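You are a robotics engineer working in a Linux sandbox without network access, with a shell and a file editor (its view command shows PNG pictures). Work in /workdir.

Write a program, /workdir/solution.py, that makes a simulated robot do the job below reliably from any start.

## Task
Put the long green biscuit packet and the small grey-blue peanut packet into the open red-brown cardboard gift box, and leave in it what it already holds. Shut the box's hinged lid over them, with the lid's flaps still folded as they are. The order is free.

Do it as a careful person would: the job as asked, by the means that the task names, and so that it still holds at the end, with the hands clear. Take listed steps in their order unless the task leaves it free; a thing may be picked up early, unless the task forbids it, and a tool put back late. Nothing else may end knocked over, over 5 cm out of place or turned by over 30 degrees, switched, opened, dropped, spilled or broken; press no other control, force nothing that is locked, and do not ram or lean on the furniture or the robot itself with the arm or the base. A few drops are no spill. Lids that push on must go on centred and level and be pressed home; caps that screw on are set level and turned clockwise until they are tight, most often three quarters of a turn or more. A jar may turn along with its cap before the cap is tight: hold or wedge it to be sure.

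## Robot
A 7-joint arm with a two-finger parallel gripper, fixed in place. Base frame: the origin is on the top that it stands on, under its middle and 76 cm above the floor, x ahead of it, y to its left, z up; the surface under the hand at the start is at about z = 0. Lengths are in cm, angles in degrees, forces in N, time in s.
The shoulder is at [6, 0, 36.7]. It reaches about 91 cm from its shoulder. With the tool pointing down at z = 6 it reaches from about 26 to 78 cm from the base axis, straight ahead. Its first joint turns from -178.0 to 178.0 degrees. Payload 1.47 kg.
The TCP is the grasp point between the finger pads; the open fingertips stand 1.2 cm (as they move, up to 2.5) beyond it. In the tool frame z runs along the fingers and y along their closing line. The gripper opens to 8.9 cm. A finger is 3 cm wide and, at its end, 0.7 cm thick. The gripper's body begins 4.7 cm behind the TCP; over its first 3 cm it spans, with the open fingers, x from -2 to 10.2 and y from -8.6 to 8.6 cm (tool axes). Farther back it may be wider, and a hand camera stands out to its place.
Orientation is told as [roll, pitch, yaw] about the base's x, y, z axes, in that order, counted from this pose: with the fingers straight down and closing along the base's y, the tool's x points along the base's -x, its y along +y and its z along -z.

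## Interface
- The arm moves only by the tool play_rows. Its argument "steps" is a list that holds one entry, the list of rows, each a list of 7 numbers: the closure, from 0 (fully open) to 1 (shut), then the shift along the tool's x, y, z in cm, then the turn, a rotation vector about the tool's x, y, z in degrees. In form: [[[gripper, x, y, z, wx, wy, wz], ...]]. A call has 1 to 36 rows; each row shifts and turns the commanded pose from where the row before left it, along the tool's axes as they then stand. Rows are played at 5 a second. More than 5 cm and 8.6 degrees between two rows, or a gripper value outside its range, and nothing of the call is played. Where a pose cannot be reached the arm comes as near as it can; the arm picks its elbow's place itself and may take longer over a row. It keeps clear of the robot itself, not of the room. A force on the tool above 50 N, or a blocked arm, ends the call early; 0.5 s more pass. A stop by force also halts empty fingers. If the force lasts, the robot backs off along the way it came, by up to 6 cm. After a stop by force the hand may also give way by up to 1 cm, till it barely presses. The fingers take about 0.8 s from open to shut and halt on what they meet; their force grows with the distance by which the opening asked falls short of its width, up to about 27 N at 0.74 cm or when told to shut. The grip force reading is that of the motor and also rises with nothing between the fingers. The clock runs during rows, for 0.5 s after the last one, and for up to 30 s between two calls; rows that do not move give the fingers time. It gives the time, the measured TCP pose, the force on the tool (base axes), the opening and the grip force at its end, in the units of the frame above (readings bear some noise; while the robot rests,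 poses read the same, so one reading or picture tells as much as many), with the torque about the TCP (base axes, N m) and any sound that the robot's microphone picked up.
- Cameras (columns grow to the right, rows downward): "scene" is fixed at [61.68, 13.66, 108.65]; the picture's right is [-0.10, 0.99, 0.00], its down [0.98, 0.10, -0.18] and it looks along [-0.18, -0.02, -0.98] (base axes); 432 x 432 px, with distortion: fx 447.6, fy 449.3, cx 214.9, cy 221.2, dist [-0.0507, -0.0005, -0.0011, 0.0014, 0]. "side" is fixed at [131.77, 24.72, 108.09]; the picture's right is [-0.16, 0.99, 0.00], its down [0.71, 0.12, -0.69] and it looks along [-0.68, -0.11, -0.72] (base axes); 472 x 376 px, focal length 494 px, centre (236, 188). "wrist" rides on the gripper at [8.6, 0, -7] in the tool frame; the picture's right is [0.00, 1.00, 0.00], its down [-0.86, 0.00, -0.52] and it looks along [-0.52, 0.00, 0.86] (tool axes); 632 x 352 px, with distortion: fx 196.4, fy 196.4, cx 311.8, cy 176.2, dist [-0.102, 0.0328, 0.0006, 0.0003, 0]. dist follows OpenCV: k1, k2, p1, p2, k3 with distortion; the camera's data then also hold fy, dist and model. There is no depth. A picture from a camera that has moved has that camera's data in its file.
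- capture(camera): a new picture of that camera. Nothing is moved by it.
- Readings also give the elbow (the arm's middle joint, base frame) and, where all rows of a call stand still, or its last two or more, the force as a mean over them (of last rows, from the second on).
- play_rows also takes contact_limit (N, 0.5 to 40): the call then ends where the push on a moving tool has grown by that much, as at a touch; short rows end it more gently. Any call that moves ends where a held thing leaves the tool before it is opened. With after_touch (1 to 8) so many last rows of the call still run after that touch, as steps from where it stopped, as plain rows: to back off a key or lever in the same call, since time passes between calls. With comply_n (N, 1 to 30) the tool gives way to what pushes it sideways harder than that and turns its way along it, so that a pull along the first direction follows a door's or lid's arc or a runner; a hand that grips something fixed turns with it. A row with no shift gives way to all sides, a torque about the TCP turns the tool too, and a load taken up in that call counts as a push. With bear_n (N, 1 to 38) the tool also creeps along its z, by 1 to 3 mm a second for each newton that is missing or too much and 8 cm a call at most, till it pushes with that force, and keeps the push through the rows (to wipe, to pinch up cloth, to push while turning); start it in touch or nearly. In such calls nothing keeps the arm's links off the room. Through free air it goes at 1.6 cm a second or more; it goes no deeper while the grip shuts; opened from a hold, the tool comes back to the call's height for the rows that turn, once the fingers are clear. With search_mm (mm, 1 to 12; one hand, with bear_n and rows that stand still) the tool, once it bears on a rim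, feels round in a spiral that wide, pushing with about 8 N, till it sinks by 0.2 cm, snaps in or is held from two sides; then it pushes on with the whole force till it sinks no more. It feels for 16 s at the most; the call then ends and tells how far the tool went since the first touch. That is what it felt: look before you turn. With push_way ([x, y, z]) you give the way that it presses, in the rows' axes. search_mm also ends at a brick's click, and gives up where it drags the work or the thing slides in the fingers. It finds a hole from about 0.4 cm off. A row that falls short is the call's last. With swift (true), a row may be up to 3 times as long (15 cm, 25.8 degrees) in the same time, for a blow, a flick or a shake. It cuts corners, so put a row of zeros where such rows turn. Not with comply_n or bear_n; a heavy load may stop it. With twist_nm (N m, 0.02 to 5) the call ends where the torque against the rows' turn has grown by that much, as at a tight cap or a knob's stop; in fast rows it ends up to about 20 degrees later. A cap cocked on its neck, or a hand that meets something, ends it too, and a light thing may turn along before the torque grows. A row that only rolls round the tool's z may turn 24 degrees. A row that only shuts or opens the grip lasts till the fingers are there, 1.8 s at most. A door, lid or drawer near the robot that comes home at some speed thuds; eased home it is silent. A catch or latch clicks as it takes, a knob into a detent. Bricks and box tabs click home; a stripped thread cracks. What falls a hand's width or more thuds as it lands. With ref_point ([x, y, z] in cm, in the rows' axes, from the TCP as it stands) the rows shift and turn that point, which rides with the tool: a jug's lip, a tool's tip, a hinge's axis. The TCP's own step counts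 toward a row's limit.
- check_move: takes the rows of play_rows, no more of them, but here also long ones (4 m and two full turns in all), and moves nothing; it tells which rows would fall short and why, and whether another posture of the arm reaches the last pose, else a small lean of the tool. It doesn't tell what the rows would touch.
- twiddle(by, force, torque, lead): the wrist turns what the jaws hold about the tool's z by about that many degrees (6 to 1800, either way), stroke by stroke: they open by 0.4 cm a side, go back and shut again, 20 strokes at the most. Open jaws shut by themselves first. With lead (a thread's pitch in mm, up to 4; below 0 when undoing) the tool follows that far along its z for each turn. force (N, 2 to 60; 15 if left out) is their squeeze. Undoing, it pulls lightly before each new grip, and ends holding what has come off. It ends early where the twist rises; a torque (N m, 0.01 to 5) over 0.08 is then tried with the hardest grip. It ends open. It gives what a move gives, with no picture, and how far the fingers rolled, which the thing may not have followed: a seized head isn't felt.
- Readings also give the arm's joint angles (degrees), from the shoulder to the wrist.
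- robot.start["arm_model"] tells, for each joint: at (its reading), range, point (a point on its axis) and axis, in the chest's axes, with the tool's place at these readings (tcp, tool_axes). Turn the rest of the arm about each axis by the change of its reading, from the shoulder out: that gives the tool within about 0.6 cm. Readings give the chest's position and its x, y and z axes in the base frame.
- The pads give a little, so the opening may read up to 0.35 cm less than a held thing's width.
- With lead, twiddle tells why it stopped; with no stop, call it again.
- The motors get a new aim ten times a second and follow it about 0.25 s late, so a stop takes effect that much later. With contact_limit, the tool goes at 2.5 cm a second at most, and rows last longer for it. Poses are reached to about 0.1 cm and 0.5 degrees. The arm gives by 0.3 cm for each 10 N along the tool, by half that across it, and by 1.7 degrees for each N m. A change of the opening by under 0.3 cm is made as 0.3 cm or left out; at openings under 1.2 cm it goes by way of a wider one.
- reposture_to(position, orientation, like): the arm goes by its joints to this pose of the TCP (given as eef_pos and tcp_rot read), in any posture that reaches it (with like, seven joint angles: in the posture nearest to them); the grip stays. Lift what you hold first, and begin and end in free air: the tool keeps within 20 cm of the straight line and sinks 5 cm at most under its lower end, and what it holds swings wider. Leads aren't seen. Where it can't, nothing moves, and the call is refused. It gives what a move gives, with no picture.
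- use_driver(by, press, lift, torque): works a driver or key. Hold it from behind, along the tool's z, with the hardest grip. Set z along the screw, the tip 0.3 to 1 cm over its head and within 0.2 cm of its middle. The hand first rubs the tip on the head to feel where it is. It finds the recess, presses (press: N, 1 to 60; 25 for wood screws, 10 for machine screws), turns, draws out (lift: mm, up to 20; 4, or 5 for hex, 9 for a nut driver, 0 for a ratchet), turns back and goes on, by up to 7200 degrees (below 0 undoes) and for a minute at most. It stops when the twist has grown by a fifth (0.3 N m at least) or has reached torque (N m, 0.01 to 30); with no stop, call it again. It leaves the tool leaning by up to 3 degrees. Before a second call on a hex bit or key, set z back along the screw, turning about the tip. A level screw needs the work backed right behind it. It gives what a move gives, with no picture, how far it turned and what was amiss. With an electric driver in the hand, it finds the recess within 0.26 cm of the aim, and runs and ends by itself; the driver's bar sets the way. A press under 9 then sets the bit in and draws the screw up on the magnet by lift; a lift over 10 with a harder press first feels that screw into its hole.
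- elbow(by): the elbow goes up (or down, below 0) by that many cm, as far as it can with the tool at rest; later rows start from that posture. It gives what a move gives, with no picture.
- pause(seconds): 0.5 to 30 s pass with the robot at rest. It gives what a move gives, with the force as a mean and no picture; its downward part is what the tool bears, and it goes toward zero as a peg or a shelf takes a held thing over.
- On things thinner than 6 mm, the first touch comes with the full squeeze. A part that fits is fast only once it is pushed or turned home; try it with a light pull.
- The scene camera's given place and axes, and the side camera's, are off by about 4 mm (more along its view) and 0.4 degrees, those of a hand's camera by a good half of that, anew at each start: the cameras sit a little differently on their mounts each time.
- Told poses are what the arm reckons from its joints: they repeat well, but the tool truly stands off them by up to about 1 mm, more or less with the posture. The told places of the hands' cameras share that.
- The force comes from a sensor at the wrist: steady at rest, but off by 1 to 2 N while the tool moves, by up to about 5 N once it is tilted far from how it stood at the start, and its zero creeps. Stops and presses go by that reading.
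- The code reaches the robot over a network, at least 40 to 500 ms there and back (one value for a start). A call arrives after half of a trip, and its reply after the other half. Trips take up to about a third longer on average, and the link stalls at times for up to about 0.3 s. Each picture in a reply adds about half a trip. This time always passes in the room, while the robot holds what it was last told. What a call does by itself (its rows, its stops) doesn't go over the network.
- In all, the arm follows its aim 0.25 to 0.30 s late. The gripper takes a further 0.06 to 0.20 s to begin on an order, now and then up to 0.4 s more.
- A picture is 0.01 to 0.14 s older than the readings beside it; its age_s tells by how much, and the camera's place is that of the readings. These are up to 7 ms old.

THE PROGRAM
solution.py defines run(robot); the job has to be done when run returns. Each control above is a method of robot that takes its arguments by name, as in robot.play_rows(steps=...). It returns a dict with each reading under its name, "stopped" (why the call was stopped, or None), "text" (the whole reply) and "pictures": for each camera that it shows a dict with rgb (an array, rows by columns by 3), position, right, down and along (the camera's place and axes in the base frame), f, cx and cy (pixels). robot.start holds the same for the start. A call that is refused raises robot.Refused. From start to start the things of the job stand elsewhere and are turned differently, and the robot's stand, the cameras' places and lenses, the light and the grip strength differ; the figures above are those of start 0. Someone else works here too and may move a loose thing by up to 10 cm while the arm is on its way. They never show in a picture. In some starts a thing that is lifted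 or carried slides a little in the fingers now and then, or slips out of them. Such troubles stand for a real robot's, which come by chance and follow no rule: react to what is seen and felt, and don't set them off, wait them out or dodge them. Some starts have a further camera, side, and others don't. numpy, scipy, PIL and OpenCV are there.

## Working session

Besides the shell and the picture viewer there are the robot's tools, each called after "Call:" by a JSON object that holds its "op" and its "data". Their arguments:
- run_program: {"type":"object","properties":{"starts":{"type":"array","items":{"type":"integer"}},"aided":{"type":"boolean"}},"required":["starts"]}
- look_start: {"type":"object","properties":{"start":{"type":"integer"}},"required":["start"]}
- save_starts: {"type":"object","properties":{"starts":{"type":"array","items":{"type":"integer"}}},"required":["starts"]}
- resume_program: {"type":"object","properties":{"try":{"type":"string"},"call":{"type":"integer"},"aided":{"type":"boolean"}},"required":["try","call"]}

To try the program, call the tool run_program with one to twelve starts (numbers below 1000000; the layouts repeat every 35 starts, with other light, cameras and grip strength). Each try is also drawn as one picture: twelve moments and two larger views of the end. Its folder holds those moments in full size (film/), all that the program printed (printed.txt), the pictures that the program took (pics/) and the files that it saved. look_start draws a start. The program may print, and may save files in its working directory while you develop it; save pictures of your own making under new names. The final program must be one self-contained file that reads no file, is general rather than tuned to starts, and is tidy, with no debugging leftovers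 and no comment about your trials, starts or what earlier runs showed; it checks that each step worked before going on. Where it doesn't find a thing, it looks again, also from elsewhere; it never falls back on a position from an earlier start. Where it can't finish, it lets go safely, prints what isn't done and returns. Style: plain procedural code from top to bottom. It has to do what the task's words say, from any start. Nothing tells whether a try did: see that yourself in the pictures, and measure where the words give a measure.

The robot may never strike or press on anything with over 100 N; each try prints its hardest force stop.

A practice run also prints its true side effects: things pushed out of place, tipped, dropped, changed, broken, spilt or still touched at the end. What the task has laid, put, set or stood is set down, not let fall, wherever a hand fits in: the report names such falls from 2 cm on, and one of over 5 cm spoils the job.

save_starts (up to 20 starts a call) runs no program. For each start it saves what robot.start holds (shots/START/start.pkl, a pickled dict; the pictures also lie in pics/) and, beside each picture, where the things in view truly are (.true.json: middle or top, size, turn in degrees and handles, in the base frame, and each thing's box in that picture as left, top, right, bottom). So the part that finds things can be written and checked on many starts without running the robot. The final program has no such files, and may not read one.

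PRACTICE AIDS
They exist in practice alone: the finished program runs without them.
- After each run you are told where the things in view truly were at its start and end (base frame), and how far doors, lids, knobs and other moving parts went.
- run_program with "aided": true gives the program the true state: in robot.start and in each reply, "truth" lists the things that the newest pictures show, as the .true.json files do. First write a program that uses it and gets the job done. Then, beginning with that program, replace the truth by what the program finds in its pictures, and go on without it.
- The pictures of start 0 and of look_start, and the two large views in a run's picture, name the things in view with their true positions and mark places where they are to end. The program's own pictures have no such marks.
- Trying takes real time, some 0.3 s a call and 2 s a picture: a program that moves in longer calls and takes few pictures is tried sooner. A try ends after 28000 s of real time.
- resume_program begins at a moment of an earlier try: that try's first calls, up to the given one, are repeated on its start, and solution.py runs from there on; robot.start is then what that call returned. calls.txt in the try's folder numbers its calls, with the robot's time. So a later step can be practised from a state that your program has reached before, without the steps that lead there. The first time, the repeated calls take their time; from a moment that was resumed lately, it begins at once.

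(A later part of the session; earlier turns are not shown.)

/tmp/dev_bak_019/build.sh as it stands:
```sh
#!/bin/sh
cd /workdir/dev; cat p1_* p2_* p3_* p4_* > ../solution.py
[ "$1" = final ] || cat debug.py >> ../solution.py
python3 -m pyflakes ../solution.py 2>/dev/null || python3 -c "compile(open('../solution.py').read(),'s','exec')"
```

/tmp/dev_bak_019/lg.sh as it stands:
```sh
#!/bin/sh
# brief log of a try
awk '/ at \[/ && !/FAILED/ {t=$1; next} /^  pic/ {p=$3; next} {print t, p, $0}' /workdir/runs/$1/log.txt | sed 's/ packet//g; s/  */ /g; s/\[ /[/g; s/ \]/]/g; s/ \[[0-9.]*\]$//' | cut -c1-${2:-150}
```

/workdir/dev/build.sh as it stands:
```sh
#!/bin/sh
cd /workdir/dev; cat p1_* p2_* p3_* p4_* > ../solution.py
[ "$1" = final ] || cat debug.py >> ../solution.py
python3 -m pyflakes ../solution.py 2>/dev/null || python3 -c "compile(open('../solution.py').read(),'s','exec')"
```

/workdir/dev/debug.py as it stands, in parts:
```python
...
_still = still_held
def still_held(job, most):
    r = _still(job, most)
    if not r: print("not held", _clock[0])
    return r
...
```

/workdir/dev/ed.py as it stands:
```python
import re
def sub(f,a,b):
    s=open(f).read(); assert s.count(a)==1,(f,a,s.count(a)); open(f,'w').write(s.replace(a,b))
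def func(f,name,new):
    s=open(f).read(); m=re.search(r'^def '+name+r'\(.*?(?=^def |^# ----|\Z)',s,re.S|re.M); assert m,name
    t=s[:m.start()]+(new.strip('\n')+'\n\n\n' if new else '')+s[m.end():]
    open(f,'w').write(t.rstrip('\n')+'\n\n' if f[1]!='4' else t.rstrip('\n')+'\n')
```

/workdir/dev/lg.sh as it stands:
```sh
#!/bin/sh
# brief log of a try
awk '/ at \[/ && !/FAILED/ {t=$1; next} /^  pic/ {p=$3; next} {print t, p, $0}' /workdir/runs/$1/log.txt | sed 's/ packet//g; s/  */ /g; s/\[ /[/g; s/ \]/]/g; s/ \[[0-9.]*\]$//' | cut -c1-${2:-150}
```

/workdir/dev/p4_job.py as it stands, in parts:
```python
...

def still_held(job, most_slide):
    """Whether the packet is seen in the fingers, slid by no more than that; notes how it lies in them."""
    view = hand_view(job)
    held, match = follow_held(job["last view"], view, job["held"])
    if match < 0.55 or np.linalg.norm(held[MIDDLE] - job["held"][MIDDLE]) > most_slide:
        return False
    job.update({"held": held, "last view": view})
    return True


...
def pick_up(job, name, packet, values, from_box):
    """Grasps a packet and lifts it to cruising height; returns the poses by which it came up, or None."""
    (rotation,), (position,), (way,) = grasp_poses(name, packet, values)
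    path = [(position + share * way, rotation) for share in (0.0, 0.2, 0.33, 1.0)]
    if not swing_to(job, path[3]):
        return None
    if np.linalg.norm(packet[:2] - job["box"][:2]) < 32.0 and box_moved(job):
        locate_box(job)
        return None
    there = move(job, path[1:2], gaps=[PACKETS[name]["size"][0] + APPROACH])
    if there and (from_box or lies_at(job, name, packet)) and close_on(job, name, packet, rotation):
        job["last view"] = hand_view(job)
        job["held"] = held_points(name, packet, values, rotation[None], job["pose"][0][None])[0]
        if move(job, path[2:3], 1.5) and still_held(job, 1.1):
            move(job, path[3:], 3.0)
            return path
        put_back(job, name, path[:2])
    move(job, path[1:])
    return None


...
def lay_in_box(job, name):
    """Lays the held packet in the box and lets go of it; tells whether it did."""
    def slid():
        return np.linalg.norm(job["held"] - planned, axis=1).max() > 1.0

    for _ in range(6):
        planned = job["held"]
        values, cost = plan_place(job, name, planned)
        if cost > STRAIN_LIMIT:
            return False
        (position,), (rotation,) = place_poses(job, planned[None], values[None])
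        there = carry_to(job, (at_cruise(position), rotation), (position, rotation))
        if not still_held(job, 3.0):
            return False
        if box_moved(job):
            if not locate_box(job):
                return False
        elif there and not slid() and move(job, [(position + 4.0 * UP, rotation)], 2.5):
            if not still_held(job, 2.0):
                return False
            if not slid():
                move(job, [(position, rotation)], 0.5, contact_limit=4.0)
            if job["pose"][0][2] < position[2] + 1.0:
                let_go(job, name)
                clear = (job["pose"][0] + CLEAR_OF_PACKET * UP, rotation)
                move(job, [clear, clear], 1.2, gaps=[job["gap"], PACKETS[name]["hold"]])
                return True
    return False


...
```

```bash
cd /workdir/dev; cat > /tmp/e.py <<'EOF'
from ed import *
sub('p4_job.py','''def still_held(job, most_slide):''','''def still_held(job, most_slide, least_match):''')
sub('p4_job.py','if match < 0.55 or','if match < least_match or')
sub('p4_job.py','still_held(job, 1.1)','still_held(job, 1.35, 0.6)')
sub('p4_job.py','still_held(job, 3.0)','still_held(job, 3.0, 0.42)')
sub('p4_job.py','still_held(job, 2.0)','still_held(job, 2.0, 0.6)')
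sub('debug.py','''def still_held(job, most):
    r = _still(job, most)''','''def still_held(job, *most):
    r = _still(job, *most)''')
EOF
PYTHONPATH=. python3 /tmp/e.py; ./build.sh
```

```text
(no output)
```

Call:
{"op": "run_program", "data": {"starts": [152,153,154,155,156,157,158,159,160,161,162,163]}}

```text
start 152: the program ran to its end; ended at 205 s after 80 calls; force stops 0; side effects: none; picture: runs/020_start152/film.png
truly, at the start (base frame, cm): biscuit packet middle [42.8, 47.3, 1.0], turned -171.0 degrees; gift box middle [33.1, 17.2, 3.2], turned -140.0 degrees; peanut packet middle [26.4, 39.5, 1.0], turned -104.0 degrees; box lid middle [38.6, 11.2, 13.0], turned to -10.0 degrees (shut 90.0, open -90.0); box tuck flap middle [38.5, 11.3, 19.7], turned to 102.0 degrees (shut 90.0, open 0.0); box left lid wing middle [44.0, 18.4, 13.0], turned to 88.0 degrees (shut 90.0, open 0.0); box right lid wing middle [30.6, 7.3, 13.0], turned to 88.0 degrees (shut 90.0, open 0.0); wafer bar middle [38.3, 21.5, 2.5], turned -140.0 degrees; handful of shredded paper middle [36.5, 20.0, 0.9], turned -140.0 degrees; gift with a red bow middle [36.6, -7.3, 10.0], turned -134.0 degrees; upper blank right front tab middle [61.4, 10.5, 0.2], turned to -0.0 degrees (shut 90.0, open 0.0); maroon gift middle [36.8, -7.2, 3.2], turned -135.0 degrees; upper blank front wall middle [69.3, 19.2, 0.2], turned to 0.0 degrees (shut 90.0, open 0.0)
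truly, at the end (base frame, cm): biscuit packet middle [30.7, 14.8, 1.0]; gift box middle [33.1, 17.2, 3.2], turned -140.0 degrees; peanut packet middle [31.0, 16.0, 2.8]; box lid middle [33.5, 17.4, 6.4], turned to 90.0 degrees (shut 90.0, open -90.0); box tuck flap middle [29.3, 22.4, 5.1], turned to 102.0 degrees (shut 90.0, open 0.0); box left lid wing middle [40.4, 22.7, 4.4], turned to 88.0 degrees (shut 90.0, open 0.0); box right lid wing middle [27.1, 11.6, 4.4], turned to 88.0 degrees (shut 90.0, open 0.0); wafer bar middle [38.3, 21.5, 2.5], turned -140.0 degrees; handful of shredded paper middle [36.5, 20.0, 0.9], turned -140.0 degrees; gift with a red bow middle [36.6, -7.3, 10.0], turned -134.0 degrees; maroon gift middle [36.8, -7.2, 3.2], turned -135.0 degrees; upper blank right front tab middle [61.4, 10.5, 0.2], turned to -0.0 degrees (shut 90.0, open 0.0); lower blank right front tab middle [62.0, 12.0, 0.1], turned to -0.0 degrees (shut 90.0, open 0.0); piece of tape middle [58.8, -6.1, 7.6], turned -143.0 degrees
truly, parts that move: box lid turns from 90 (shut) to -90 (open) degrees: -10 at the start, -10 to 90 on the way, 90 at the end; box tuck flap turns from 90 (shut) to 0 (open) degrees: 102 at the start, 102 to 102 on the way, 102 at the end; box left lid wing turns from 90 (shut) to 0 (open) degrees: 88 at the start, 88 to 88 on the way, 88 at the end; box right lid wing turns from 90 (shut) to 0 (open) degrees: 88 at the start, 88 to 88 on the way, 88 at the end; upper blank right front tab turns from 90 (shut) to 0 (open) degrees: -0 at the start, -0 to -0 on the way, -0 at the end; upper blank front wall turns from 90 (shut) to 0 (open) degrees: 0 at the start, 0 to 0 on the way, 0 at the end; tape roll turns from 0 (shut) to 360 (open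) degrees: -0 at the start, -0 to -0 on the way, -0 at the end; lower blank right front tab turns from 90 (shut) to 0 (open) degrees: -0 at the start, -0 to -0 on the way, -0 at the end
Done: both packets are in the box and its lid is shut.
cpu 55

start 153: the program ran to its end; ended at 166 s after 80 calls; force stops 0; side effects: none; picture: runs/020_start153/film.png
truly, at the start (base frame, cm): biscuit packet middle [57.2, 43.2, 1.0], turned 7.0 degrees; gift box middle [45.3, 21.7, 3.2], turned -73.0 degrees; peanut packet middle [26.0, 33.1, 1.0], turned -134.0 degrees; box lid middle [52.9, 24.6, 13.0], turned to -10.0 degrees (shut 90.0, open -90.0); box tuck flap middle [52.8, 24.5, 19.7], turned to 102.0 degrees (shut 90.0, open 0.0); box right lid wing middle [53.5, 15.7, 13.0], turned to 88.0 degrees (shut 90.0, open 0.0); box left lid wing middle [48.3, 32.2, 13.0], turned to 88.0 degrees (shut 90.0, open 0.0); wafer bar middle [43.3, 28.2, 2.5], turned -73.0 degrees; handful of shredded paper middle [44.0, 26.0, 0.9], turned -73.0 degrees
truly, at the end (base frame, cm): biscuit packet middle [46.1, 18.4, 1.0]; gift box middle [45.3, 21.7, 3.2], turned -73.0 degrees; box lid middle [45.3, 22.2, 6.4], turned to 90.0 degrees (shut 90.0, open -90.0); box tuck flap middle [39.0, 20.2, 5.1], turned to 102.0 degrees (shut 90.0, open 0.0); box left lid wing middle [43.0, 30.6, 4.4], turned to 88.0 degrees (shut 90.0, open 0.0); box right lid wing middle [48.2, 14.0, 4.4], turned to 88.0 degrees (shut 90.0, open 0.0); wafer bar middle [43.3, 28.2, 2.5], turned -73.0 degrees; handful of shredded paper middle [44.0, 26.0, 0.9], turned -73.0 degrees; lower blank right front tab middle [54.9, 4.9, 0.1], turned to -0.0 degrees (shut 90.0, open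 0.0); upper blank right front tab middle [54.3, 3.5, 0.2], turned to -0.0 degrees (shut 90.0, open 0.0); upper blank front wall middle [62.2, 12.2, 0.2], turned to 0.0 degrees (shut 90.0, open 0.0); lower blank front wall middle [63.0, 13.3, 0.1], turned to 0.0 degrees (shut 90.0, open 0.0); upper blank left front tab middle [69.6, 21.2, 0.2], turned to 0.0 degrees (shut 90.0, open 0.0); lower blank left front tab middle [70.7, 22.1, 0.1], turned to 0.0 degrees (shut 90.0, open 0.0); gift with a red bow middle [29.5, -14.3, 10.0], turned -134.0 degrees; lower blank right wall middle [62.3, -2.2, 0.1], turned to 0.0 degrees (shut 90.0, open 0.0)
truly, parts that move: box lid turns from 90 (shut) to -90 (open) degrees: -10 at the start, -10 to 90 on the way, 90 at the end; box tuck flap turns from 90 (shut) to 0 (open) degrees: 102 at the start, 102 to 102 on the way, 102 at the end; box right lid wing turns from 90 (shut) to 0 (open) degrees: 88 at the start, 88 to 88 on the way, 88 at the end; box left lid wing turns from 90 (shut) to 0 (open) degrees: 88 at the start, 88 to 88 on the way, 88 at the end; lower blank right front tab turns from 90 (shut) to 0 (open) degrees: -0 at the start, -0 to -0 on the way, -0 at the end; upper blank right front tab turns from 90 (shut) to 0 (open) degrees: -0 at the start, -0 to -0 on the way, -0 at the end; upper blank front wall turns from 90 (shut) to 0 (open) degrees: 0 at the start, 0 to 0 on the way, 0 at the end; lower blank front wall turns from 90 (shut) to 0 (open) degrees: 0 at the start, 0 to 0 on the way, 0 at the end
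Done: both packets are in the box and its lid is shut.
cpu 58

start 154: the program ran to its end; ended at 220 s after 93 calls; force stops 0; side effects: none; picture: runs/020_start154/film.png
truly, at the start (base frame, cm): biscuit packet middle [58.5, 59.6, 1.0], turned -24.0 degrees; gift box middle [58.9, 29.8, 3.2], turned -63.0 degrees; peanut packet middle [23.1, 26.8, 1.0], turned -101.0 degrees; box lid middle [65.9, 33.8, 13.0], turned to -10.0 degrees (shut 90.0, open -90.0); gift with a red bow middle [43.6, -0.2, 10.0], turned -134.0 degrees
truly, at the end (base frame, cm): biscuit packet middle [61.2, 27.0, 1.0]; gift box middle [58.9, 29.8, 3.2], turned -63.0 degrees; box lid middle [58.8, 30.2, 6.4], turned to 90.0 degrees (shut 90.0, open -90.0); box tuck flap middle [52.9, 27.2, 5.1], turned to 102.0 degrees (shut 90.0, open 0.0); box right lid wing middle [63.0, 22.6, 4.4], turned to 88.0 degrees (shut 90.0, open 0.0); wafer bar middle [55.8, 35.8, 2.5], turned -63.0 degrees; handful of shredded paper middle [56.9, 33.7, 0.9], turned -63.0 degrees; lower blank right front tab middle [69.0, 19.0, 0.1], turned to -0.0 degrees (shut 90.0, open 0.0); upper blank right front tab middle [68.5, 17.6, 0.2], turned to -0.0 degrees (shut 90.0, open 0.0); upper blank front wall middle [76.3, 26.3, 0.2], turned to 0.0 degrees (shut 90.0, open 0.0); gift with a red bow middle [43.6, -0.2, 10.0], turned -134.0 degrees; piece of tape middle [65.8, 1.0, 7.6], turned -142.0 degrees; lower blank front wall middle [77.2, 27.5, 0.1], turned to 0.0 degrees (shut 90.0, open 0.0); lower blank right wall middle [76.4, 12.0, 0.1], turned to 0.0 degrees (shut 90.0, open 0.0); upper blank right wall middle [76.1, 10.8, 0.2], turned to 0.0 degrees (shut 90.0,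 open 0.0); maroon gift middle [43.8, -0.1, 3.2], turned -135.0 degrees
truly, parts that move: box lid turns from 90 (shut) to -90 (open) degrees: -10 at the start, -10 to 90 on the way, 90 at the end; box tuck flap turns from 90 (shut) to 0 (open) degrees: 102 at the start, 102 to 102 on the way, 102 at the end; box right lid wing turns from 90 (shut) to 0 (open) degrees: 88 at the start, 88 to 88 on the way, 88 at the end; box left lid wing turns from 90 (shut) to 0 (open) degrees: 88 at the start, 88 to 88 on the way, 88 at the end; upper blank right front tab turns from 90 (shut) to 0 (open) degrees: -0 at the start, -0 to -0 on the way, -0 at the end; lower blank right front tab turns from 90 (shut) to 0 (open) degrees: -0 at the start, -0 to -0 on the way, -0 at the end; upper blank front wall turns from 90 (shut) to 0 (open) degrees: 0 at the start, 0 to 0 on the way, 0 at the end; lower blank front wall turns from 90 (shut) to 0 (open) degrees: 0 at the start, 0 to 0 on the way, 0 at the end
drag biscuit packet 80.4 True
Done: both packets are in the box and its lid is shut.
cpu 87

start 155: the program ran to its end; ended at 191 s after 79 calls; force stops 0; side effects: none; picture: runs/020_start155/film.png
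truly, at the start (base frame, cm): biscuit packet middle [44.3, 54.5, 1.0], turned 83.0 degrees; gift box middle [43.5, 14.9, 3.2], turned 66.0 degrees; peanut packet middle [25.7, 24.2, 1.0], turned -173.0 degrees; box lid middle [35.9, 17.8, 13.0], turned to -10.0 degrees (shut 90.0, open -90.0); piece of tape middle [51.7, -13.2, 7.6], turned -142.0 degrees; box left lid wing middle [34.3, 9.0, 13.0], turned to 88.0 degrees (shut 90.0, open 0.0); gift with a red bow middle [29.5, -14.3, 10.0], turned -134.0 degrees; box tuck flap middle [36.1, 17.7, 19.7], turned to 102.0 degrees (shut 90.0, open 0.0); tape roll middle [57.4, -20.6, 7.8], turned to -0.0 degrees (shut 0.0, open 360.0); gift with a pink bow middle [43.0, -28.1, 10.0], turned -136.0 degrees; tape dispenser middle [55.1, -17.6, 4.5], turned -142.0 degrees; maroon gift middle [29.7, -14.3, 3.2], turned -135.0 degrees; wafer bar middle [40.8, 8.7, 2.5], turned 66.0 degrees; upper blank right front tab middle [54.3, 3.5, 0.2], turned to -0.0 degrees (shut 90.0, open 0.0); gift with a pink knot middle [43.1, -27.9, 3.2], turned -134.0 degrees; lower blank right front tab middle [54.9, 4.9, 0.1], turned to -0.0 degrees (shut 90.0, open 0.0)
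truly, at the end (base frame, cm): biscuit packet middle [44.6, 15.2, 2.0]; gift box middle [43.5, 14.9, 3.2], turned 66.0 degrees; peanut packet middle [42.6, 15.3, 3.5]; box lid middle [43.3, 14.5, 6.4], turned to 90.0 degrees (shut 90.0, open -90.0); box left lid wing middle [39.4, 6.7, 4.4], turned to 88.0 degrees (shut 90.0, open 0.0); box tuck flap middle [49.3, 11.9, 5.1], turned to 102.0 degrees (shut 90.0, open 0.0); wafer bar middle [40.8, 8.7, 2.5], turned 66.0 degrees; handful of shredded paper middle [41.8, 10.8, 0.9], turned 66.0 degrees; box right lid wing middle [46.4, 22.7, 4.4], turned to 88.0 degrees (shut 90.0, open 0.0); gift with a red bow middle [29.5, -14.3, 10.0], turned -134.0 degrees; upper blank right front tab middle [54.3, 3.5, 0.2], turned to -0.0 degrees (shut 90.0, open 0.0); lower blank right front tab middle [54.9, 4.9, 0.1], turned to -0.0 degrees (shut 90.0, open 0.0); piece of tape middle [51.7, -13.2, 7.6], turned -142.0 degrees; maroon gift middle [29.7, -14.3, 3.2], turned -135.0 degrees; upper blank front wall middle [62.2, 12.2, 0.2], turned to 0.0 degrees (shut 90.0, open 0.0); lower blank front wall middle [63.0, 13.3, 0.1], turned to 0.0 degrees (shut 90.0, open 0.0)
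truly, parts that move: box lid turns from 90 (shut) to -90 (open) degrees: -10 at the start, -10 to 90 on the way, 90 at the end; box left lid wing turns from 90 (shut) to 0 (open) degrees: 88 at the start, 88 to 88 on the way, 88 at the end; box tuck flap turns from 90 (shut) to 0 (open) degrees: 102 at the start, 102 to 102 on the way, 102 at the end; tape roll turns from 0 (shut) to 360 (open) degrees: -0 at the start, -0 to -0 on the way, -0 at the end; upper blank right front tab turns from 90 (shut) to 0 (open) degrees: -0 at the start, -0 to -0 on the way, -0 at the end; lower blank right front tab turns from 90 (shut) to 0 (open) degrees: -0 at the start, -0 to -0 on the way, -0 at the end; box right lid wing turns from 90 (shut) to 0 (open) degrees: 88 at the start, 88 to 88 on the way, 88 at the end; upper blank front wall turns from 90 (shut) to 0 (open) degrees: 0 at the start, 0 to 0 on the way, 0 at the end
Done: both packets are in the box and its lid is shut.
cpu 86

start 156: the program ran to its end; ended at 185 s after 80 calls; force stops 0; side effects: none; picture: runs/020_start156/film.png
truly, at the start (base frame, cm): biscuit packet middle [53.9, 60.9, 1.0], turned 111.0 degrees; gift box middle [64.9, 33.7, 3.2], turned 47.0 degrees; peanut packet middle [34.1, 38.0, 1.0], turned -180.0 degrees; box lid middle [58.7, 38.9, 13.0], turned to -10.0 degrees (shut 90.0, open -90.0); gift with a red bow middle [57.8, 13.9, 10.0], turned -134.0 degrees; box left lid wing middle [54.3, 31.1, 13.0], turned to 88.0 degrees (shut 90.0, open 0.0); box tuck flap middle [58.8, 38.8, 19.7], turned to 102.0 degrees (shut 90.0, open 0.0); maroon gift middle [58.0, 14.0, 3.2], turned -135.0 degrees; gift with a pink bow middle [71.3, 0.2, 10.0],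 turned -136.0 degrees
truly, at the end (base frame, cm): biscuit packet middle [67.7, 35.8, 1.0]; gift box middle [64.9, 33.7, 3.2], turned 47.0 degrees; peanut packet middle [65.5, 35.6, 2.6]; box lid middle [64.6, 33.5, 6.4], turned to 90.0 degrees (shut 90.0, open -90.0); box tuck flap middle [69.4, 29.0, 5.1], turned to 102.0 degrees (shut 90.0, open 0.0); gift with a red bow middle [57.8, 13.9, 10.0], turned -134.0 degrees; box left lid wing middle [58.4, 27.3, 4.4], turned to 88.0 degrees (shut 90.0, open 0.0); wafer bar middle [60.3, 28.7, 2.5], turned 47.0 degrees; box right lid wing middle [70.2, 40.1, 4.4], turned to 88.0 degrees (shut 90.0, open 0.0); handful of shredded paper middle [61.9, 30.4, 0.9], turned 47.0 degrees; maroon gift middle [58.0, 14.0, 3.2], turned -135.0 degrees; upper blank right front tab middle [82.6, 31.8, 0.2], turned to -0.0 degrees (shut 90.0, open 0.0); lower blank right front tab middle [83.2, 33.2, 0.1], turned to -0.0 degrees (shut 90.0, open 0.0); gift with a pink bow middle [71.3, 0.2, 10.0], turned -136.0 degrees; tape dispenser middle [83.4, 10.7, 4.5], turned -142.0 degrees; tape roll middle [85.7, 7.7, 7.8], turned to -0.0 degrees (shut 0.0, open 360.0)
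truly, parts that move: box lid turns from 90 (shut) to -90 (open) degrees: -10 at the start, -10 to 90 on the way, 90 at the end; box left lid wing turns from 90 (shut) to 0 (open) degrees: 88 at the start, 88 to 88 on the way, 88 at the end; box tuck flap turns from 90 (shut) to 0 (open) degrees: 102 at the start, 102 to 102 on the way, 102 at the end; box right lid wing turns from 90 (shut) to 0 (open) degrees: 88 at the start, 88 to 88 on the way, 88 at the end; upper blank right front tab turns from 90 (shut) to 0 (open) degrees: -0 at the start, -0 to -0 on the way, -0 at the end; lower blank right front tab turns from 90 (shut) to 0 (open) degrees: -0 at the start, -0 to -0 on the way, -0 at the end; tape roll turns from 0 (shut) to 360 (open) degrees: -0 at the start, -0 to -0 on the way, -0 at the end; upper blank front wall turns from 90 (shut) to 0 (open) degrees: 0 at the start, 0 to 0 on the way, 0 at the end
Done: both packets are in the box and its lid is shut.
cpu 60

start 157: the program ran to its end; ended at 215 s after 94 calls; force stops 0; side effects: none; picture: runs/020_start157/film.png
truly, at the start (base frame, cm): biscuit packet middle [34.3, 26.5, 1.0], turned -44.0 degrees; gift box middle [48.8, 22.0, 3.2], turned 37.0 degrees; peanut packet middle [26.5, 16.8, 1.0], turned -40.0 degrees; box lid middle [43.6, 28.2, 13.0], turned to -10.0 degrees (shut 90.0, open -90.0); gift with a red bow middle [29.5, -14.3, 10.0], turned -134.0 degrees; box left lid wing middle [37.9, 21.3, 13.0], turned to 88.0 degrees (shut 90.0, open 0.0); tape roll middle [57.4, -20.6, 7.8], turned to -0.0 degrees (shut 0.0, open 360.0); box tuck flap middle [43.6, 28.1, 19.7], turned to 102.0 degrees (shut 90.0, open 0.0); gift with a pink bow middle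 [43.0, -28.1, 10.0], turned -136.0 degrees; tape dispenser middle [55.1, -17.6, 4.5], turned -142.0 degrees; upper blank right front tab middle [54.3, 3.5, 0.2], turned to -0.0 degrees (shut 90.0, open 0.0); maroon gift middle [29.7, -14.3, 3.2], turned -135.0 degrees; lower blank right front tab middle [54.9, 4.9, 0.1], turned to -0.0 degrees (shut 90.0, open 0.0); upper blank right wall middle [61.9, -3.3, 0.2], turned to 0.0 degrees (shut 90.0, open 0.0); wafer bar middle [43.4, 17.9, 2.5], turned 37.0 degrees; lower blank right wall middle [62.3, -2.2, 0.1], turned to 0.0 degrees (shut 90.0, open 0.0)
truly, at the end (base frame, cm): biscuit packet middle [51.7, 24.0, 1.0]; gift box middle [48.8, 22.0, 3.2], turned 37.0 degrees; peanut packet middle [50.7, 22.5, 2.7]; box lid middle [48.4, 21.8, 6.4], turned to 90.0 degrees (shut 90.0, open -90.0); box tuck flap middle [52.3, 16.5, 5.1], turned to 102.0 degrees (shut 90.0, open 0.0); box left lid wing middle [41.2, 16.9, 4.4], turned to 88.0 degrees (shut 90.0, open 0.0); box right lid wing middle [55.1, 27.3, 4.4], turned to 88.0 degrees (shut 90.0, open 0.0); wafer bar middle [43.4, 17.9, 2.5], turned 37.0 degrees; handful of shredded paper middle [45.2, 19.3, 0.9], turned 37.0 degrees; upper blank front wall middle [62.2, 12.2, 0.2], turned to 0.0 degrees (shut 90.0, open 0.0); lower blank front wall middle [63.0, 13.3, 0.1], turned to 0.0 degrees (shut 90.0, open 0.0); lower blank right front tab middle [54.9, 4.9, 0.1], turned to -0.0 degrees (shut 90.0, open 0.0); upper blank right front tab middle [54.3, 3.5, 0.2], turned to -0.0 degrees (shut 90.0, open 0.0); upper blank left front tab middle [69.6, 21.2, 0.2], turned to 0.0 degrees (shut 90.0, open 0.0); lower blank left front tab middle [70.7, 22.1, 0.1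], turned to 0.0 degrees (shut 90.0, open 0.0); flat box blank middle [69.7, 5.7, 0.2], turned -131.0 degrees
truly, parts that move: box lid turns from 90 (shut) to -90 (open) degrees: -10 at the start, -10 to 90 on the way, 90 at the end; box left lid wing turns from 90 (shut) to 0 (open) degrees: 88 at the start, 88 to 88 on the way, 88 at the end; tape roll turns from 0 (shut) to 360 (open) degrees: -0 at the start, -0 to -0 on the way, -0 at the end; box tuck flap turns from 90 (shut) to 0 (open) degrees: 102 at the start, 102 to 102 on the way, 102 at the end; upper blank right front tab turns from 90 (shut) to 0 (open) degrees: -0 at the start, -0 to -0 on the way, -0 at the end; lower blank right front tab turns from 90 (shut) to 0 (open) degrees: -0 at the start, -0 to -0 on the way, -0 at the end; upper blank right wall turns from 90 (shut) to 0 (open) degrees: 0 at the start, 0 to 0 on the way, 0 at the end; lower blank right wall turns from 90 (shut) to 0 (open) degrees: 0 at the start, 0 to 0 on the way, 0 at the end
drag biscuit packet 75.1 True
Done: both packets are in the box and its lid is shut.
cpu 81

start 158: the program ran to its end; ended at 198 s after 80 calls; force stops 0; side effects: none; picture: runs/020_start158/film.png
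truly, at the start (base frame, cm): biscuit packet middle [46.8, 59.5, 1.0], turned -109.0 degrees; gift box middle [52.7, 34.0, 3.2], turned 154.0 degrees; peanut packet middle [35.5, 51.2, 1.0], turned 138.0 degrees; box lid middle [49.5, 26.5, 13.0], turned to -10.0 degrees (shut 90.0, open -90.0); box tuck flap middle [49.6, 26.6, 19.7], turned to 102.0 degrees (shut 90.0, open 0.0); box right lid wing middle [42.6, 32.1, 13.0], turned to 88.0 degrees (shut 90.0, open 0.0); box left lid wing middle [58.3, 24.6, 13.0], turned to 88.0 degrees (shut 90.0, open 0.0); gift with a red bow middle [50.7, 6.9, 10.0], turned -134.0 degrees; maroon gift middle [50.9, 6.9, 3.2], turned -135.0 degrees; wafer bar middle [58.7, 31.1, 2.5], turned 154.0 degrees; handful of shredded paper middle [56.6, 32.1, 0.9], turned 155.0 degrees
truly, at the end (base frame, cm): biscuit packet middle [49.8, 35.3, 1.0]; gift box middle [52.7, 34.0, 3.2], turned 155.0 degrees; peanut packet middle [50.8, 34.9, 2.7]; box lid middle [53.0, 33.7, 6.4], turned to 90.0 degrees (shut 90.0, open -90.0); box tuck flap middle [55.9, 39.7, 5.1], turned to 102.0 degrees (shut 90.0, open 0.0); box left lid wing middle [60.7, 29.7, 4.4], turned to 88.0 degrees (shut 90.0, open 0.0); box right lid wing middle [45.0, 37.1, 4.4], turned to 88.0 degrees (shut 90.0, open 0.0); wafer bar middle [58.8, 31.1, 2.5], turned 155.0 degrees; handful of shredded paper middle [56.7, 32.1, 0.9], turned 155.0 degrees; gift with a red bow middle [50.7, 6.9, 10.0], turned -134.0 degrees; maroon gift middle [50.9, 6.9, 3.2], turned -135.0 degrees; upper blank right front tab middle [75.5, 24.7, 0.2], turned to -0.0 degrees (shut 90.0, open 0.0); lower blank right front tab middle [76.1, 26.1, 0.1], turned to -0.0 degrees (shut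 90.0, open 0.0); upper blank front wall middle [83.4, 33.4, 0.2], turned to 0.0 degrees (shut 90.0, open 0.0); lower blank front wall middle [84.2, 34.5, 0.1], turned to 0.0 degrees (shut 90.0, open 0.0); gift with a pink bow middle [64.2, -6.9, 10.0], turned -136.0 degrees
truly, parts that move: box lid turns from 90 (shut) to -90 (open) degrees: -10 at the start, -10 to 90 on the way, 90 at the end; box tuck flap turns from 90 (shut) to 0 (open) degrees: 102 at the start, 102 to 102 on the way, 102 at the end; box right lid wing turns from 90 (shut) to 0 (open) degrees: 88 at the start, 88 to 88 on the way, 88 at the end; box left lid wing turns from 90 (shut) to 0 (open) degrees: 88 at the start, 88 to 88 on the way, 88 at the end; upper blank right front tab turns from 90 (shut) to 0 (open) degrees: -0 at the start, -0 to -0 on the way, -0 at the end; lower blank right front tab turns from 90 (shut) to 0 (open) degrees: -0 at the start, -0 to -0 on the way, -0 at the end; upper blank front wall turns from 90 (shut) to 0 (open) degrees: 0 at the start, 0 to 0 on the way, 0 at the end; lower blank front wall turns from 90 (shut) to 0 (open) degrees: 0 at the start, 0 to 0 on the way, 0 at the end
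Done: both packets are in the box and its lid is shut.
cpu 55

start 159: the program ran to its end; ended at 251 s after 100 calls; force stops 0; side effects: none; picture: runs/020_start159/film.png
truly, at the start (base frame, cm): biscuit packet middle [27.4, -41.5, 1.0], turned -20.0 degrees; gift box middle [32.2, -63.0, 3.2], turned -132.0 degrees; peanut packet middle [7.5, -20.5, 1.0], turned -94.0 degrees; box lid middle [38.4, -68.2, 13.0], turned to -10.0 degrees (shut 90.0, open -90.0); gift with a red bow middle [-14.4, -29.5, 10.0], turned 136.0 degrees; gift with a pink bow middle [-28.1, -43.0, 10.0], turned 134.0 degrees; maroon gift middle [-14.3, -29.7, 3.2], turned 134.0 degrees; tape roll middle [-20.6, -57.4, 7.8], turned to -0.0 degrees (shut 0.0, open 360.0); gift with a pink knot middle [-27.9, -43.1, 3.2], turned 135.0 degrees; tape dispenser middle [-17.6, -55.1, 4.5], turned 127.0 degrees; upper blank right front tab middle [3.5, -54.3, 0.2], turned to -0.0 degrees (shut 90.0, open 0.0); lower blank right front tab middle [4.9, -54.9, 0.1], turned to -0.0 degrees (shut 90.0, open 0.0); upper blank right wall middle [-3.4, -61.9, 0.2], turned to 0.0 degrees (shut 90.0, open 0.0); lower blank right wall middle [-2.2, -62.3, 0.1], turned to 0.0 degrees (shut 90.0, open 0.0); stray paper strip middle [-17.1, -63.9, 0.0], its own corners [[-18.6, -66.9, 0.0], [-15.1, -61.1, 0.0], [-15.6, -60.8, 0.0], [-19.1, -66.6, 0.0]], 100% lying open
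truly, at the end (base frame, cm): biscuit packet middle [30.0, -65.3, 1.0]; gift box middle [32.2, -63.0, 3.2], turned -132.0 degrees; peanut packet middle [30.8, -65.9, 2.9]; box lid middle [32.5, -62.8, 6.4], turned to 90.0 degrees (shut 90.0, open -90.0); box tuck flap middle [27.7, -58.4, 5.1], turned to 102.0 degrees (shut 90.0, open 0.0); box right lid wing middle [27.0, -69.5, 4.4], turned to 88.0 degrees (shut 90.0, open 0.0); box left lid wing middle [38.6, -56.6, 4.4], turned to 88.0 degrees (shut 90.0, open 0.0); wafer bar middle [36.7, -58.1, 2.5], turned -132.0 degrees; handful of shredded paper middle [35.1, -59.8, 0.9], turned -132.0 degrees; upper blank left front tab middle [21.2, -69.6, 0.2], turned to 0.0 degrees (shut 90.0, open 0.0); lower blank left front tab middle [22.1, -70.8, 0.1], turned to 0.0 degrees (shut 90.0, open 0.0); lower blank front wall middle [13.3, -63.0, 0.1], turned to 0.0 degrees (shut 90.0, open 0.0); upper blank front wall middle [12.2, -62.2, 0.2], turned to 0.0 degrees (shut 90.0, open 0.0); upper blank left wall middle [14.7, -77.5, 0.2], turned to 0.0 degrees (shut 90.0, open 0.0); lower blank left wall middle [15.3, -78.4, 0.1], turned to 0.0 degrees (shut 90.0, open 0.0); lower blank right front tab middle [4.9, -54.9, 0.1], turned to -0.0 degrees (shut 90.0, open 0.0)
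truly, parts that move: box lid turns from 90 (shut) to -90 (open) degrees: -10 at the start, -10 to 90 on the way, 90 at the end; tape roll turns from 0 (shut) to 360 (open) degrees: -0 at the start, -0 to -0 on the way, -0 at the end; upper blank right front tab turns from 90 (shut) to 0 (open) degrees: -0 at the start, -0 to -0 on the way, -0 at the end; lower blank right front tab turns from 90 (shut) to 0 (open) degrees: -0 at the start, -0 to -0 on the way, -0 at the end; upper blank right wall turns from 90 (shut) to 0 (open) degrees: 0 at the start, 0 to 0 on the way, 0 at the end; lower blank right wall turns from 90 (shut) to 0 (open) degrees: 0 at the start, 0 to 0 on the way, 0 at the end; box tuck flap turns from 90 (shut) to 0 (open) degrees: 102 at the start, 102 to 102 on the way, 102 at the end; box right lid wing turns from 90 (shut) to 0 (open) degrees: 88 at the start, 88 to 88 on the way, 88 at the end
drag peanut packet 154.8 True
reposture refused 154.8 [ 11.39 -26.61  28.  ]
reposture refused 163.2 [ 12.55 -25.38  28.  ]
Done: both packets are in the box and its lid is shut.
cpu 89

start 160: the program ran to its end; ended at 212 s after 99 calls; force stops 0; side effects: none; picture: runs/020_start160/film.png
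truly, at the start (base frame, cm): biscuit packet middle [48.7, -42.5, 1.0], turned -170.0 degrees; gift box middle [9.1, -40.5, 3.2], turned 162.0 degrees; peanut packet middle [11.1, -17.7, 1.0], turned -96.0 degrees; box lid middle [7.0, -48.3, 13.0], turned to -10.0 degrees (shut 90.0, open -90.0); box tuck flap middle [7.0, -48.2, 19.7], turned to 102.0 degrees (shut 90.0, open 0.0); box right lid wing middle [-0.7, -43.6, 13.0], turned to 88.0 degrees (shut 90.0, open 0.0); box left lid wing middle [15.9, -49.0, 13.0], turned to 88.0 degrees (shut 90.0, open 0.0); piece of tape middle [-13.2, -51.7, 7.6], turned 127.0 degrees; gift with a red bow middle [-14.4, -29.5, 10.0], turned 136.0 degrees; upper blank right front tab middle [3.5, -54.3, 0.2], turned to -0.0 degrees (shut 90.0, open 0.0); lower blank right front tab middle [4.9, -54.9, 0.1], turned to -0.0 degrees (shut 90.0, open 0.0); wafer bar middle [15.5, -42.5, 2.5], turned 162.0 degrees; tape roll middle [-20.6, -57.4, 7.8], turned to -0.0 degrees (shut 0.0, open 360.0); handful of shredded paper middle [13.3, -41.8, 0.9], turned 162.0 degrees; tape dispenser middle [-17.6, -55.1, 4.5], turned 127.0 degrees; upper blank right wall middle [-3.4, -61.9, 0.2], turned to 0.0 degrees (shut 90.0, open 0.0)
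truly, at the end (base frame, cm): biscuit packet middle [5.7, -39.7, 1.0]; gift box middle [9.1, -40.5, 3.2], turned 162.0 degrees; peanut packet middle [8.9, -39.5, 2.7]; box lid middle [9.4, -40.7, 6.4], turned to 90.0 degrees (shut 90.0, open -90.0); box tuck flap middle [11.5, -34.4, 5.1], turned to 102.0 degrees (shut 90.0, open 0.0); box left lid wing middle [17.6, -43.7, 4.4], turned to 88.0 degrees (shut 90.0, open 0.0); wafer bar middle [15.5, -42.5, 2.5], turned 162.0 degrees; handful of shredded paper middle [13.3, -41.8, 0.9], turned 162.0 degrees; gift with a red bow middle [-14.4, -29.5, 10.0], turned 136.0 degrees; upper blank right front tab middle [3.5, -54.3, 0.2], turned to -0.0 degrees (shut 90.0, open 0.0); lower blank right front tab middle [4.9, -54.9, 0.1], turned to -0.0 degrees (shut 90.0, open 0.0); piece of tape middle [-13.2, -51.7, 7.6], turned 127.0 degrees; maroon gift middle [-14.3, -29.7, 3.2], turned 134.0 degrees; upper blank front wall middle [12.2, -62.2, 0.2], turned to 0.0 degrees (shut 90.0, open 0.0); lower blank front wall middle [13.3, -63.0, 0.1], turned to 0.0 degrees (shut 90.0, open 0.0); lower blank right wall middle [-2.2, -62.3, 0.1], turned to 0.0 degrees (shut 90.0, open 0.0)
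truly, parts that move: box lid turns from 90 (shut) to -90 (open) degrees: -10 at the start, -10 to 90 on the way, 90 at the end; box tuck flap turns from 90 (shut) to 0 (open) degrees: 102 at the start, 102 to 102 on the way, 102 at the end; box right lid wing turns from 90 (shut) to 0 (open) degrees: 88 at the start, 88 to 88 on the way, 88 at the end; box left lid wing turns from 90 (shut) to 0 (open) degrees: 88 at the start, 88 to 88 on the way, 88 at the end; upper blank right front tab turns from 90 (shut) to 0 (open) degrees: -0 at the start, -0 to -0 on the way, -0 at the end; lower blank right front tab turns from 90 (shut) to 0 (open) degrees: -0 at the start, -0 to -0 on the way, -0 at the end; tape roll turns from 0 (shut) to 360 (open) degrees: -0 at the start, -0 to -0 on the way, -0 at the end; upper blank right wall turns from 90 (shut) to 0 (open) degrees: 0 at the start, 0 to 0 on the way, 0 at the end
reposture refused 76.4 [  8.68 -23.09  28.  ]
drag peanut packet 133.4 True
reposture refused 133.4 [ 16.32 -25.27  28.  ]
Done: both packets are in the box and its lid is shut.
cpu 88

start 161: the program ran to its end; ended at 297 s after 107 calls; force stops 0; side effects: none; picture: runs/020_start161/film.png
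truly, at the start (base frame, cm): biscuit packet middle [66.7, 55.2, 1.0], turned 94.0 degrees; gift box middle [58.9, 36.3, 3.2], turned 33.0 degrees; peanut packet middle [25.2, 16.2, 1.0], turned -77.0 degrees; box lid middle [54.2, 42.9, 13.0], turned to -10.0 degrees (shut 90.0, open -90.0); box left lid wing middle [48.0, 36.4, 13.0], turned to 88.0 degrees (shut 90.0, open 0.0); gift with a red bow middle [50.7, 6.9, 10.0], turned -134.0 degrees; box tuck flap middle [54.2, 42.8, 19.7], turned to 102.0 degrees (shut 90.0, open 0.0); maroon gift middle [50.9, 6.9, 3.2], turned -135.0 degrees; wafer bar middle [53.2, 32.7, 2.5], turned 33.0 degrees; handful of shredded paper middle [55.2, 33.9, 0.9], turned 33.0 degrees; box right lid wing middle [62.6, 45.9, 13.0], turned to 88.0 degrees (shut 90.0, open 0.0); gift with a pink bow middle [64.2, -6.9, 10.0], turned -136.0 degrees
truly, at the end (base frame, cm): biscuit packet middle [62.3, 37.6, 1.0]; gift box middle [58.9, 36.3, 3.2], turned 33.0 degrees; peanut packet middle [61.1, 36.5, 2.7]; box lid middle [58.5, 36.1, 6.4], turned to 90.0 degrees (shut 90.0, open -90.0); box tuck flap middle [62.1, 30.6, 5.1], turned to 102.0 degrees (shut 90.0, open 0.0); box left lid wing middle [51.0, 31.8, 4.4], turned to 88.0 degrees (shut 90.0, open 0.0); box right lid wing middle [65.6, 41.2, 4.4], turned to 88.0 degrees (shut 90.0, open 0.0); wafer bar middle [53.3, 32.6, 2.5], turned 33.0 degrees; handful of shredded paper middle [55.2, 33.9, 0.9], turned 33.0 degrees; upper blank right front tab middle [75.5, 24.7, 0.2], turned to -0.0 degrees (shut 90.0, open 0.0); lower blank right front tab middle [76.1, 26.1, 0.1], turned to -0.0 degrees (shut 90.0, open 0.0); gift with a red bow middle [50.7, 6.9, 10.0],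 turned -134.0 degrees; upper blank front wall middle [83.4, 33.4, 0.2], turned to 0.0 degrees (shut 90.0, open 0.0); lower blank front wall middle [84.2, 34.5, 0.1], turned to 0.0 degrees (shut 90.0, open 0.0); maroon gift middle [50.9, 6.9, 3.2], turned -135.0 degrees; upper blank right wall middle [83.2, 17.9, 0.2], turned to 0.0 degrees (shut 90.0, open 0.0)
truly, parts that move: box lid turns from 90 (shut) to -90 (open) degrees: -10 at the start, -10 to 90 on the way, 90 at the end; box left lid wing turns from 90 (shut) to 0 (open) degrees: 88 at the start, 88 to 88 on the way, 88 at the end; box tuck flap turns from 90 (shut) to 0 (open) degrees: 102 at the start, 102 to 102 on the way, 102 at the end; box right lid wing turns from 90 (shut) to 0 (open) degrees: 88 at the start, 88 to 88 on the way, 88 at the end; upper blank right front tab turns from 90 (shut) to 0 (open) degrees: -0 at the start, -0 to -0 on the way, -0 at the end; lower blank right front tab turns from 90 (shut) to 0 (open) degrees: -0 at the start, -0 to -0 on the way, -0 at the end; upper blank front wall turns from 90 (shut) to 0 (open) degrees: 0 at the start, 0 to 0 on the way, 0 at the end; lower blank front wall turns from 90 (shut) to 0 (open) degrees: 0 at the start, 0 to 0 on the way, 0 at the end
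drag biscuit packet 90.0 True
drag biscuit packet 138.7 True
Done: both packets are in the box and its lid is shut.
cpu 120

start 162: the program ran to its end; ended at 202 s after 79 calls; force stops 0; side effects: none; picture: runs/020_start162/film.png
truly, at the start (base frame, cm): biscuit packet middle [47.7, 56.5, 1.0], turned 132.0 degrees; gift box middle [51.1, 31.5, 3.2], turned -89.0 degrees; peanut packet middle [17.3, 28.4, 1.0], turned -103.0 degrees; box lid middle [59.2, 32.0, 13.0], turned to -10.0 degrees (shut 90.0, open -90.0)
truly, at the end (base frame, cm): biscuit packet middle [51.6, 28.1, 1.0]; gift box middle [51.1, 31.5, 3.2], turned -89.0 degrees; peanut packet middle [50.1, 29.7, 2.7]; box lid middle [51.2, 31.9, 6.4], turned to 90.0 degrees (shut 90.0, open -90.0); box tuck flap middle [44.7, 31.8, 5.1], turned to 102.0 degrees (shut 90.0, open 0.0); box right lid wing middle [51.7, 23.2, 4.4], turned to 88.0 degrees (shut 90.0, open 0.0); box left lid wing middle [51.5, 40.6, 4.4], turned to 88.0 degrees (shut 90.0, open 0.0); wafer bar middle [51.0, 38.2, 2.5], turned -89.0 degrees; handful of shredded paper middle [51.1, 35.9, 0.9], turned -89.0 degrees; upper blank front wall middle [65.7, 15.7, 0.2], turned to 0.0 degrees (shut 90.0, open 0.0); lower blank front wall middle [66.6, 16.8, 0.1], turned to 0.0 degrees (shut 90.0, open 0.0); lower blank right front tab middle [58.4, 8.4, 0.1], turned to -0.0 degrees (shut 90.0, open 0.0); upper blank right front tab middle [57.9, 7.0, 0.2], turned to -0.0 degrees (shut 90.0, open 0.0); upper blank left front tab middle [73.2, 24.7, 0.2], turned to 0.0 degrees (shut 90.0, open 0.0); lower blank left front tab middle [74.3, 25.7, 0.1], turned to 0.0 degrees (shut 90.0, open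 0.0); flat box blank middle [73.3, 9.2, 0.2], turned -131.0 degrees
truly, parts that move: box lid turns from 90 (shut) to -90 (open) degrees: -10 at the start, -10 to 90 on the way, 90 at the end; box tuck flap turns from 90 (shut) to 0 (open) degrees: 102 at the start, 102 to 102 on the way, 102 at the end; box right lid wing turns from 90 (shut) to 0 (open) degrees: 88 at the start, 88 to 88 on the way, 88 at the end; box left lid wing turns from 90 (shut) to 0 (open) degrees: 88 at the start, 88 to 88 on the way, 88 at the end; upper blank front wall turns from 90 (shut) to 0 (open) degrees: 0 at the start, 0 to 0 on the way, 0 at the end; lower blank front wall turns from 90 (shut) to 0 (open) degrees: 0 at the start, 0 to 0 on the way, 0 at the end; lower blank right front tab turns from 90 (shut) to 0 (open) degrees: -0 at the start, -0 to -0 on the way, -0 at the end; upper blank right front tab turns from 90 (shut) to 0 (open) degrees: -0 at the start, -0 to -0 on the way, -0 at the end
Done: both packets are in the box and its lid is shut.
cpu 55

start 163: the program ran to its end; ended at 245 s after 94 calls; force stops 0; side effects: none; picture: runs/020_start163/film.png
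truly, at the start (base frame, cm): biscuit packet middle [85.4, -1.1, 1.0], turned -159.0 degrees; gift box middle [80.7, -19.5, 3.2], turned -89.0 degrees; peanut packet middle [33.8, -4.8, 1.0], turned 151.0 degrees; box lid middle [88.8, -19.0, 13.0], turned to -10.0 degrees (shut 90.0, open -90.0)
truly, at the end (base frame, cm): biscuit packet middle [80.9, -23.3, 1.0]; gift box middle [80.7, -19.5, 3.2], turned -89.0 degrees; peanut packet middle [80.8, -20.5, 2.8]; box lid middle [80.8, -19.1, 6.4], turned to 90.0 degrees (shut 90.0, open -90.0); box tuck flap middle [74.2, -19.2, 5.1], turned to 102.0 degrees (shut 90.0, open 0.0); box right lid wing middle [81.3, -27.8, 4.4], turned to 88.0 degrees (shut 90.0, open 0.0); box left lid wing middle [81.0, -10.4, 4.4], turned to 88.0 degrees (shut 90.0, open 0.0); wafer bar middle [80.6, -12.8, 2.5], turned -89.0 degrees; handful of shredded paper middle [80.6, -15.1, 0.9], turned -89.0 degrees; upper blank front wall middle [72.6, -35.4, 0.2], turned to 0.0 degrees (shut 90.0, open 0.0); lower blank front wall middle [74.0, -35.2, 0.1], turned to 0.0 degrees (shut 90.0, open 0.0); upper blank left front tab middle [84.2, -34.3, 0.2], turned to 0.0 degrees (shut 90.0, open 0.0); lower blank left front tab middle [85.7, -34.4, 0.1], turned to 0.0 degrees (shut 90.0, open 0.0); lower blank right front tab middle [62.3, -35.4, 0.1], turned to -0.0 degrees (shut 90.0, open 0.0); upper blank right front tab middle [60.9, -36.0, 0.2], turned to -0.0 degrees (shut 90.0, open 0.0); flat box blank middle [73.3, -45.3, 0.2], turned -176.0 degrees
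truly, parts that move: box lid turns from 90 (shut) to -90 (open) degrees: -10 at the start, -10 to 90 on the way, 90 at the end; box tuck flap turns from 90 (shut) to 0 (open) degrees: 102 at the start, 102 to 102 on the way, 102 at the end; box right lid wing turns from 90 (shut) to 0 (open) degrees: 88 at the start, 88 to 88 on the way, 88 at the end; box left lid wing turns from 90 (shut) to 0 (open) degrees: 88 at the start, 88 to 88 on the way, 88 at the end; lower blank front wall turns from 90 (shut) to 0 (open) degrees: 0 at the start, 0 to 0 on the way, 0 at the end; upper blank front wall turns from 90 (shut) to 0 (open) degrees: 0 at the start, 0 to 0 on the way, 0 at the end; upper blank left front tab turns from 90 (shut) to 0 (open) degrees: 0 at the start, 0 to 0 on the way, 0 at the end; lower blank left front tab turns from 90 (shut) to 0 (open) degrees: 0 at the start, 0 to 0 on the way, 0 at the end
drag biscuit packet 83.8 True
Done: both packets are in the box and its lid is shut.
cpu 101
```

```bash
cd /workdir/dev; for r in 153 154; do ./lg.sh 020_start$r | grep -E "packet_in_box|fit_lid"; done; cat pics.py mont.py
```

```text
165.7 #34 fit_lid ([45.1 22.13 287.6 100.] <66>) -> [45.1 22.13 287.6 0.]
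219.5 #39 fit_lid ([58.98 30.27 297.15 100.] <66>) -> [58.98 30.27 297.15 0.]
import sys,glob
# pics.py run crop(0/1) n... : files of the captures with these numbers (#n in the log)
F=[f for f in sorted(glob.glob(f'/workdir/runs/{sys.argv[1]}/pics/*.png')) if '/000_' not in f]
for n in sys.argv[3:]: print(F[int(n)]+('@170,20,460,320' if sys.argv[2]=='1' else ''),end=' ')
import sys,cv2,numpy as np
# mont.py out cols scale files...
out,cols,sc=sys.argv[1],int(sys.argv[2]),float(sys.argv[3])
ims=[]
for f in sys.argv[4:]:
    crop=None
    if '@' in f: f,c=f.split('@'); crop=list(map(int,c.split(',')))
    i=cv2.imread(f)
    if crop: i=i[crop[1]:crop[3],crop[0]:crop[2]]
    i=cv2.resize(i,None,fx=sc,fy=sc,interpolation=cv2.INTER_CUBIC if sc>1 else cv2.INTER_AREA)
    p=f.split('/')
    cv2.putText(i,(p[-3][-12:]+' ' if len(p)>2 else '')+p[-1][:-4],(3,14),0,.45,(0,255,255),1); ims.append(i)
H=max(i.shape[0] for i in ims);W=max(i.shape[1] for i in ims)
ims=[cv2.copyMakeBorder(i,0,H-i.shape[0],0,W-i.shape[1],0) for i in ims]
while len(ims)%cols: ims.append(ims[0]*0)
cv2.imwrite(out,np.vstack([np.hstack(ims[k:k+cols]) for k in range(0,len(ims),cols)]))
```

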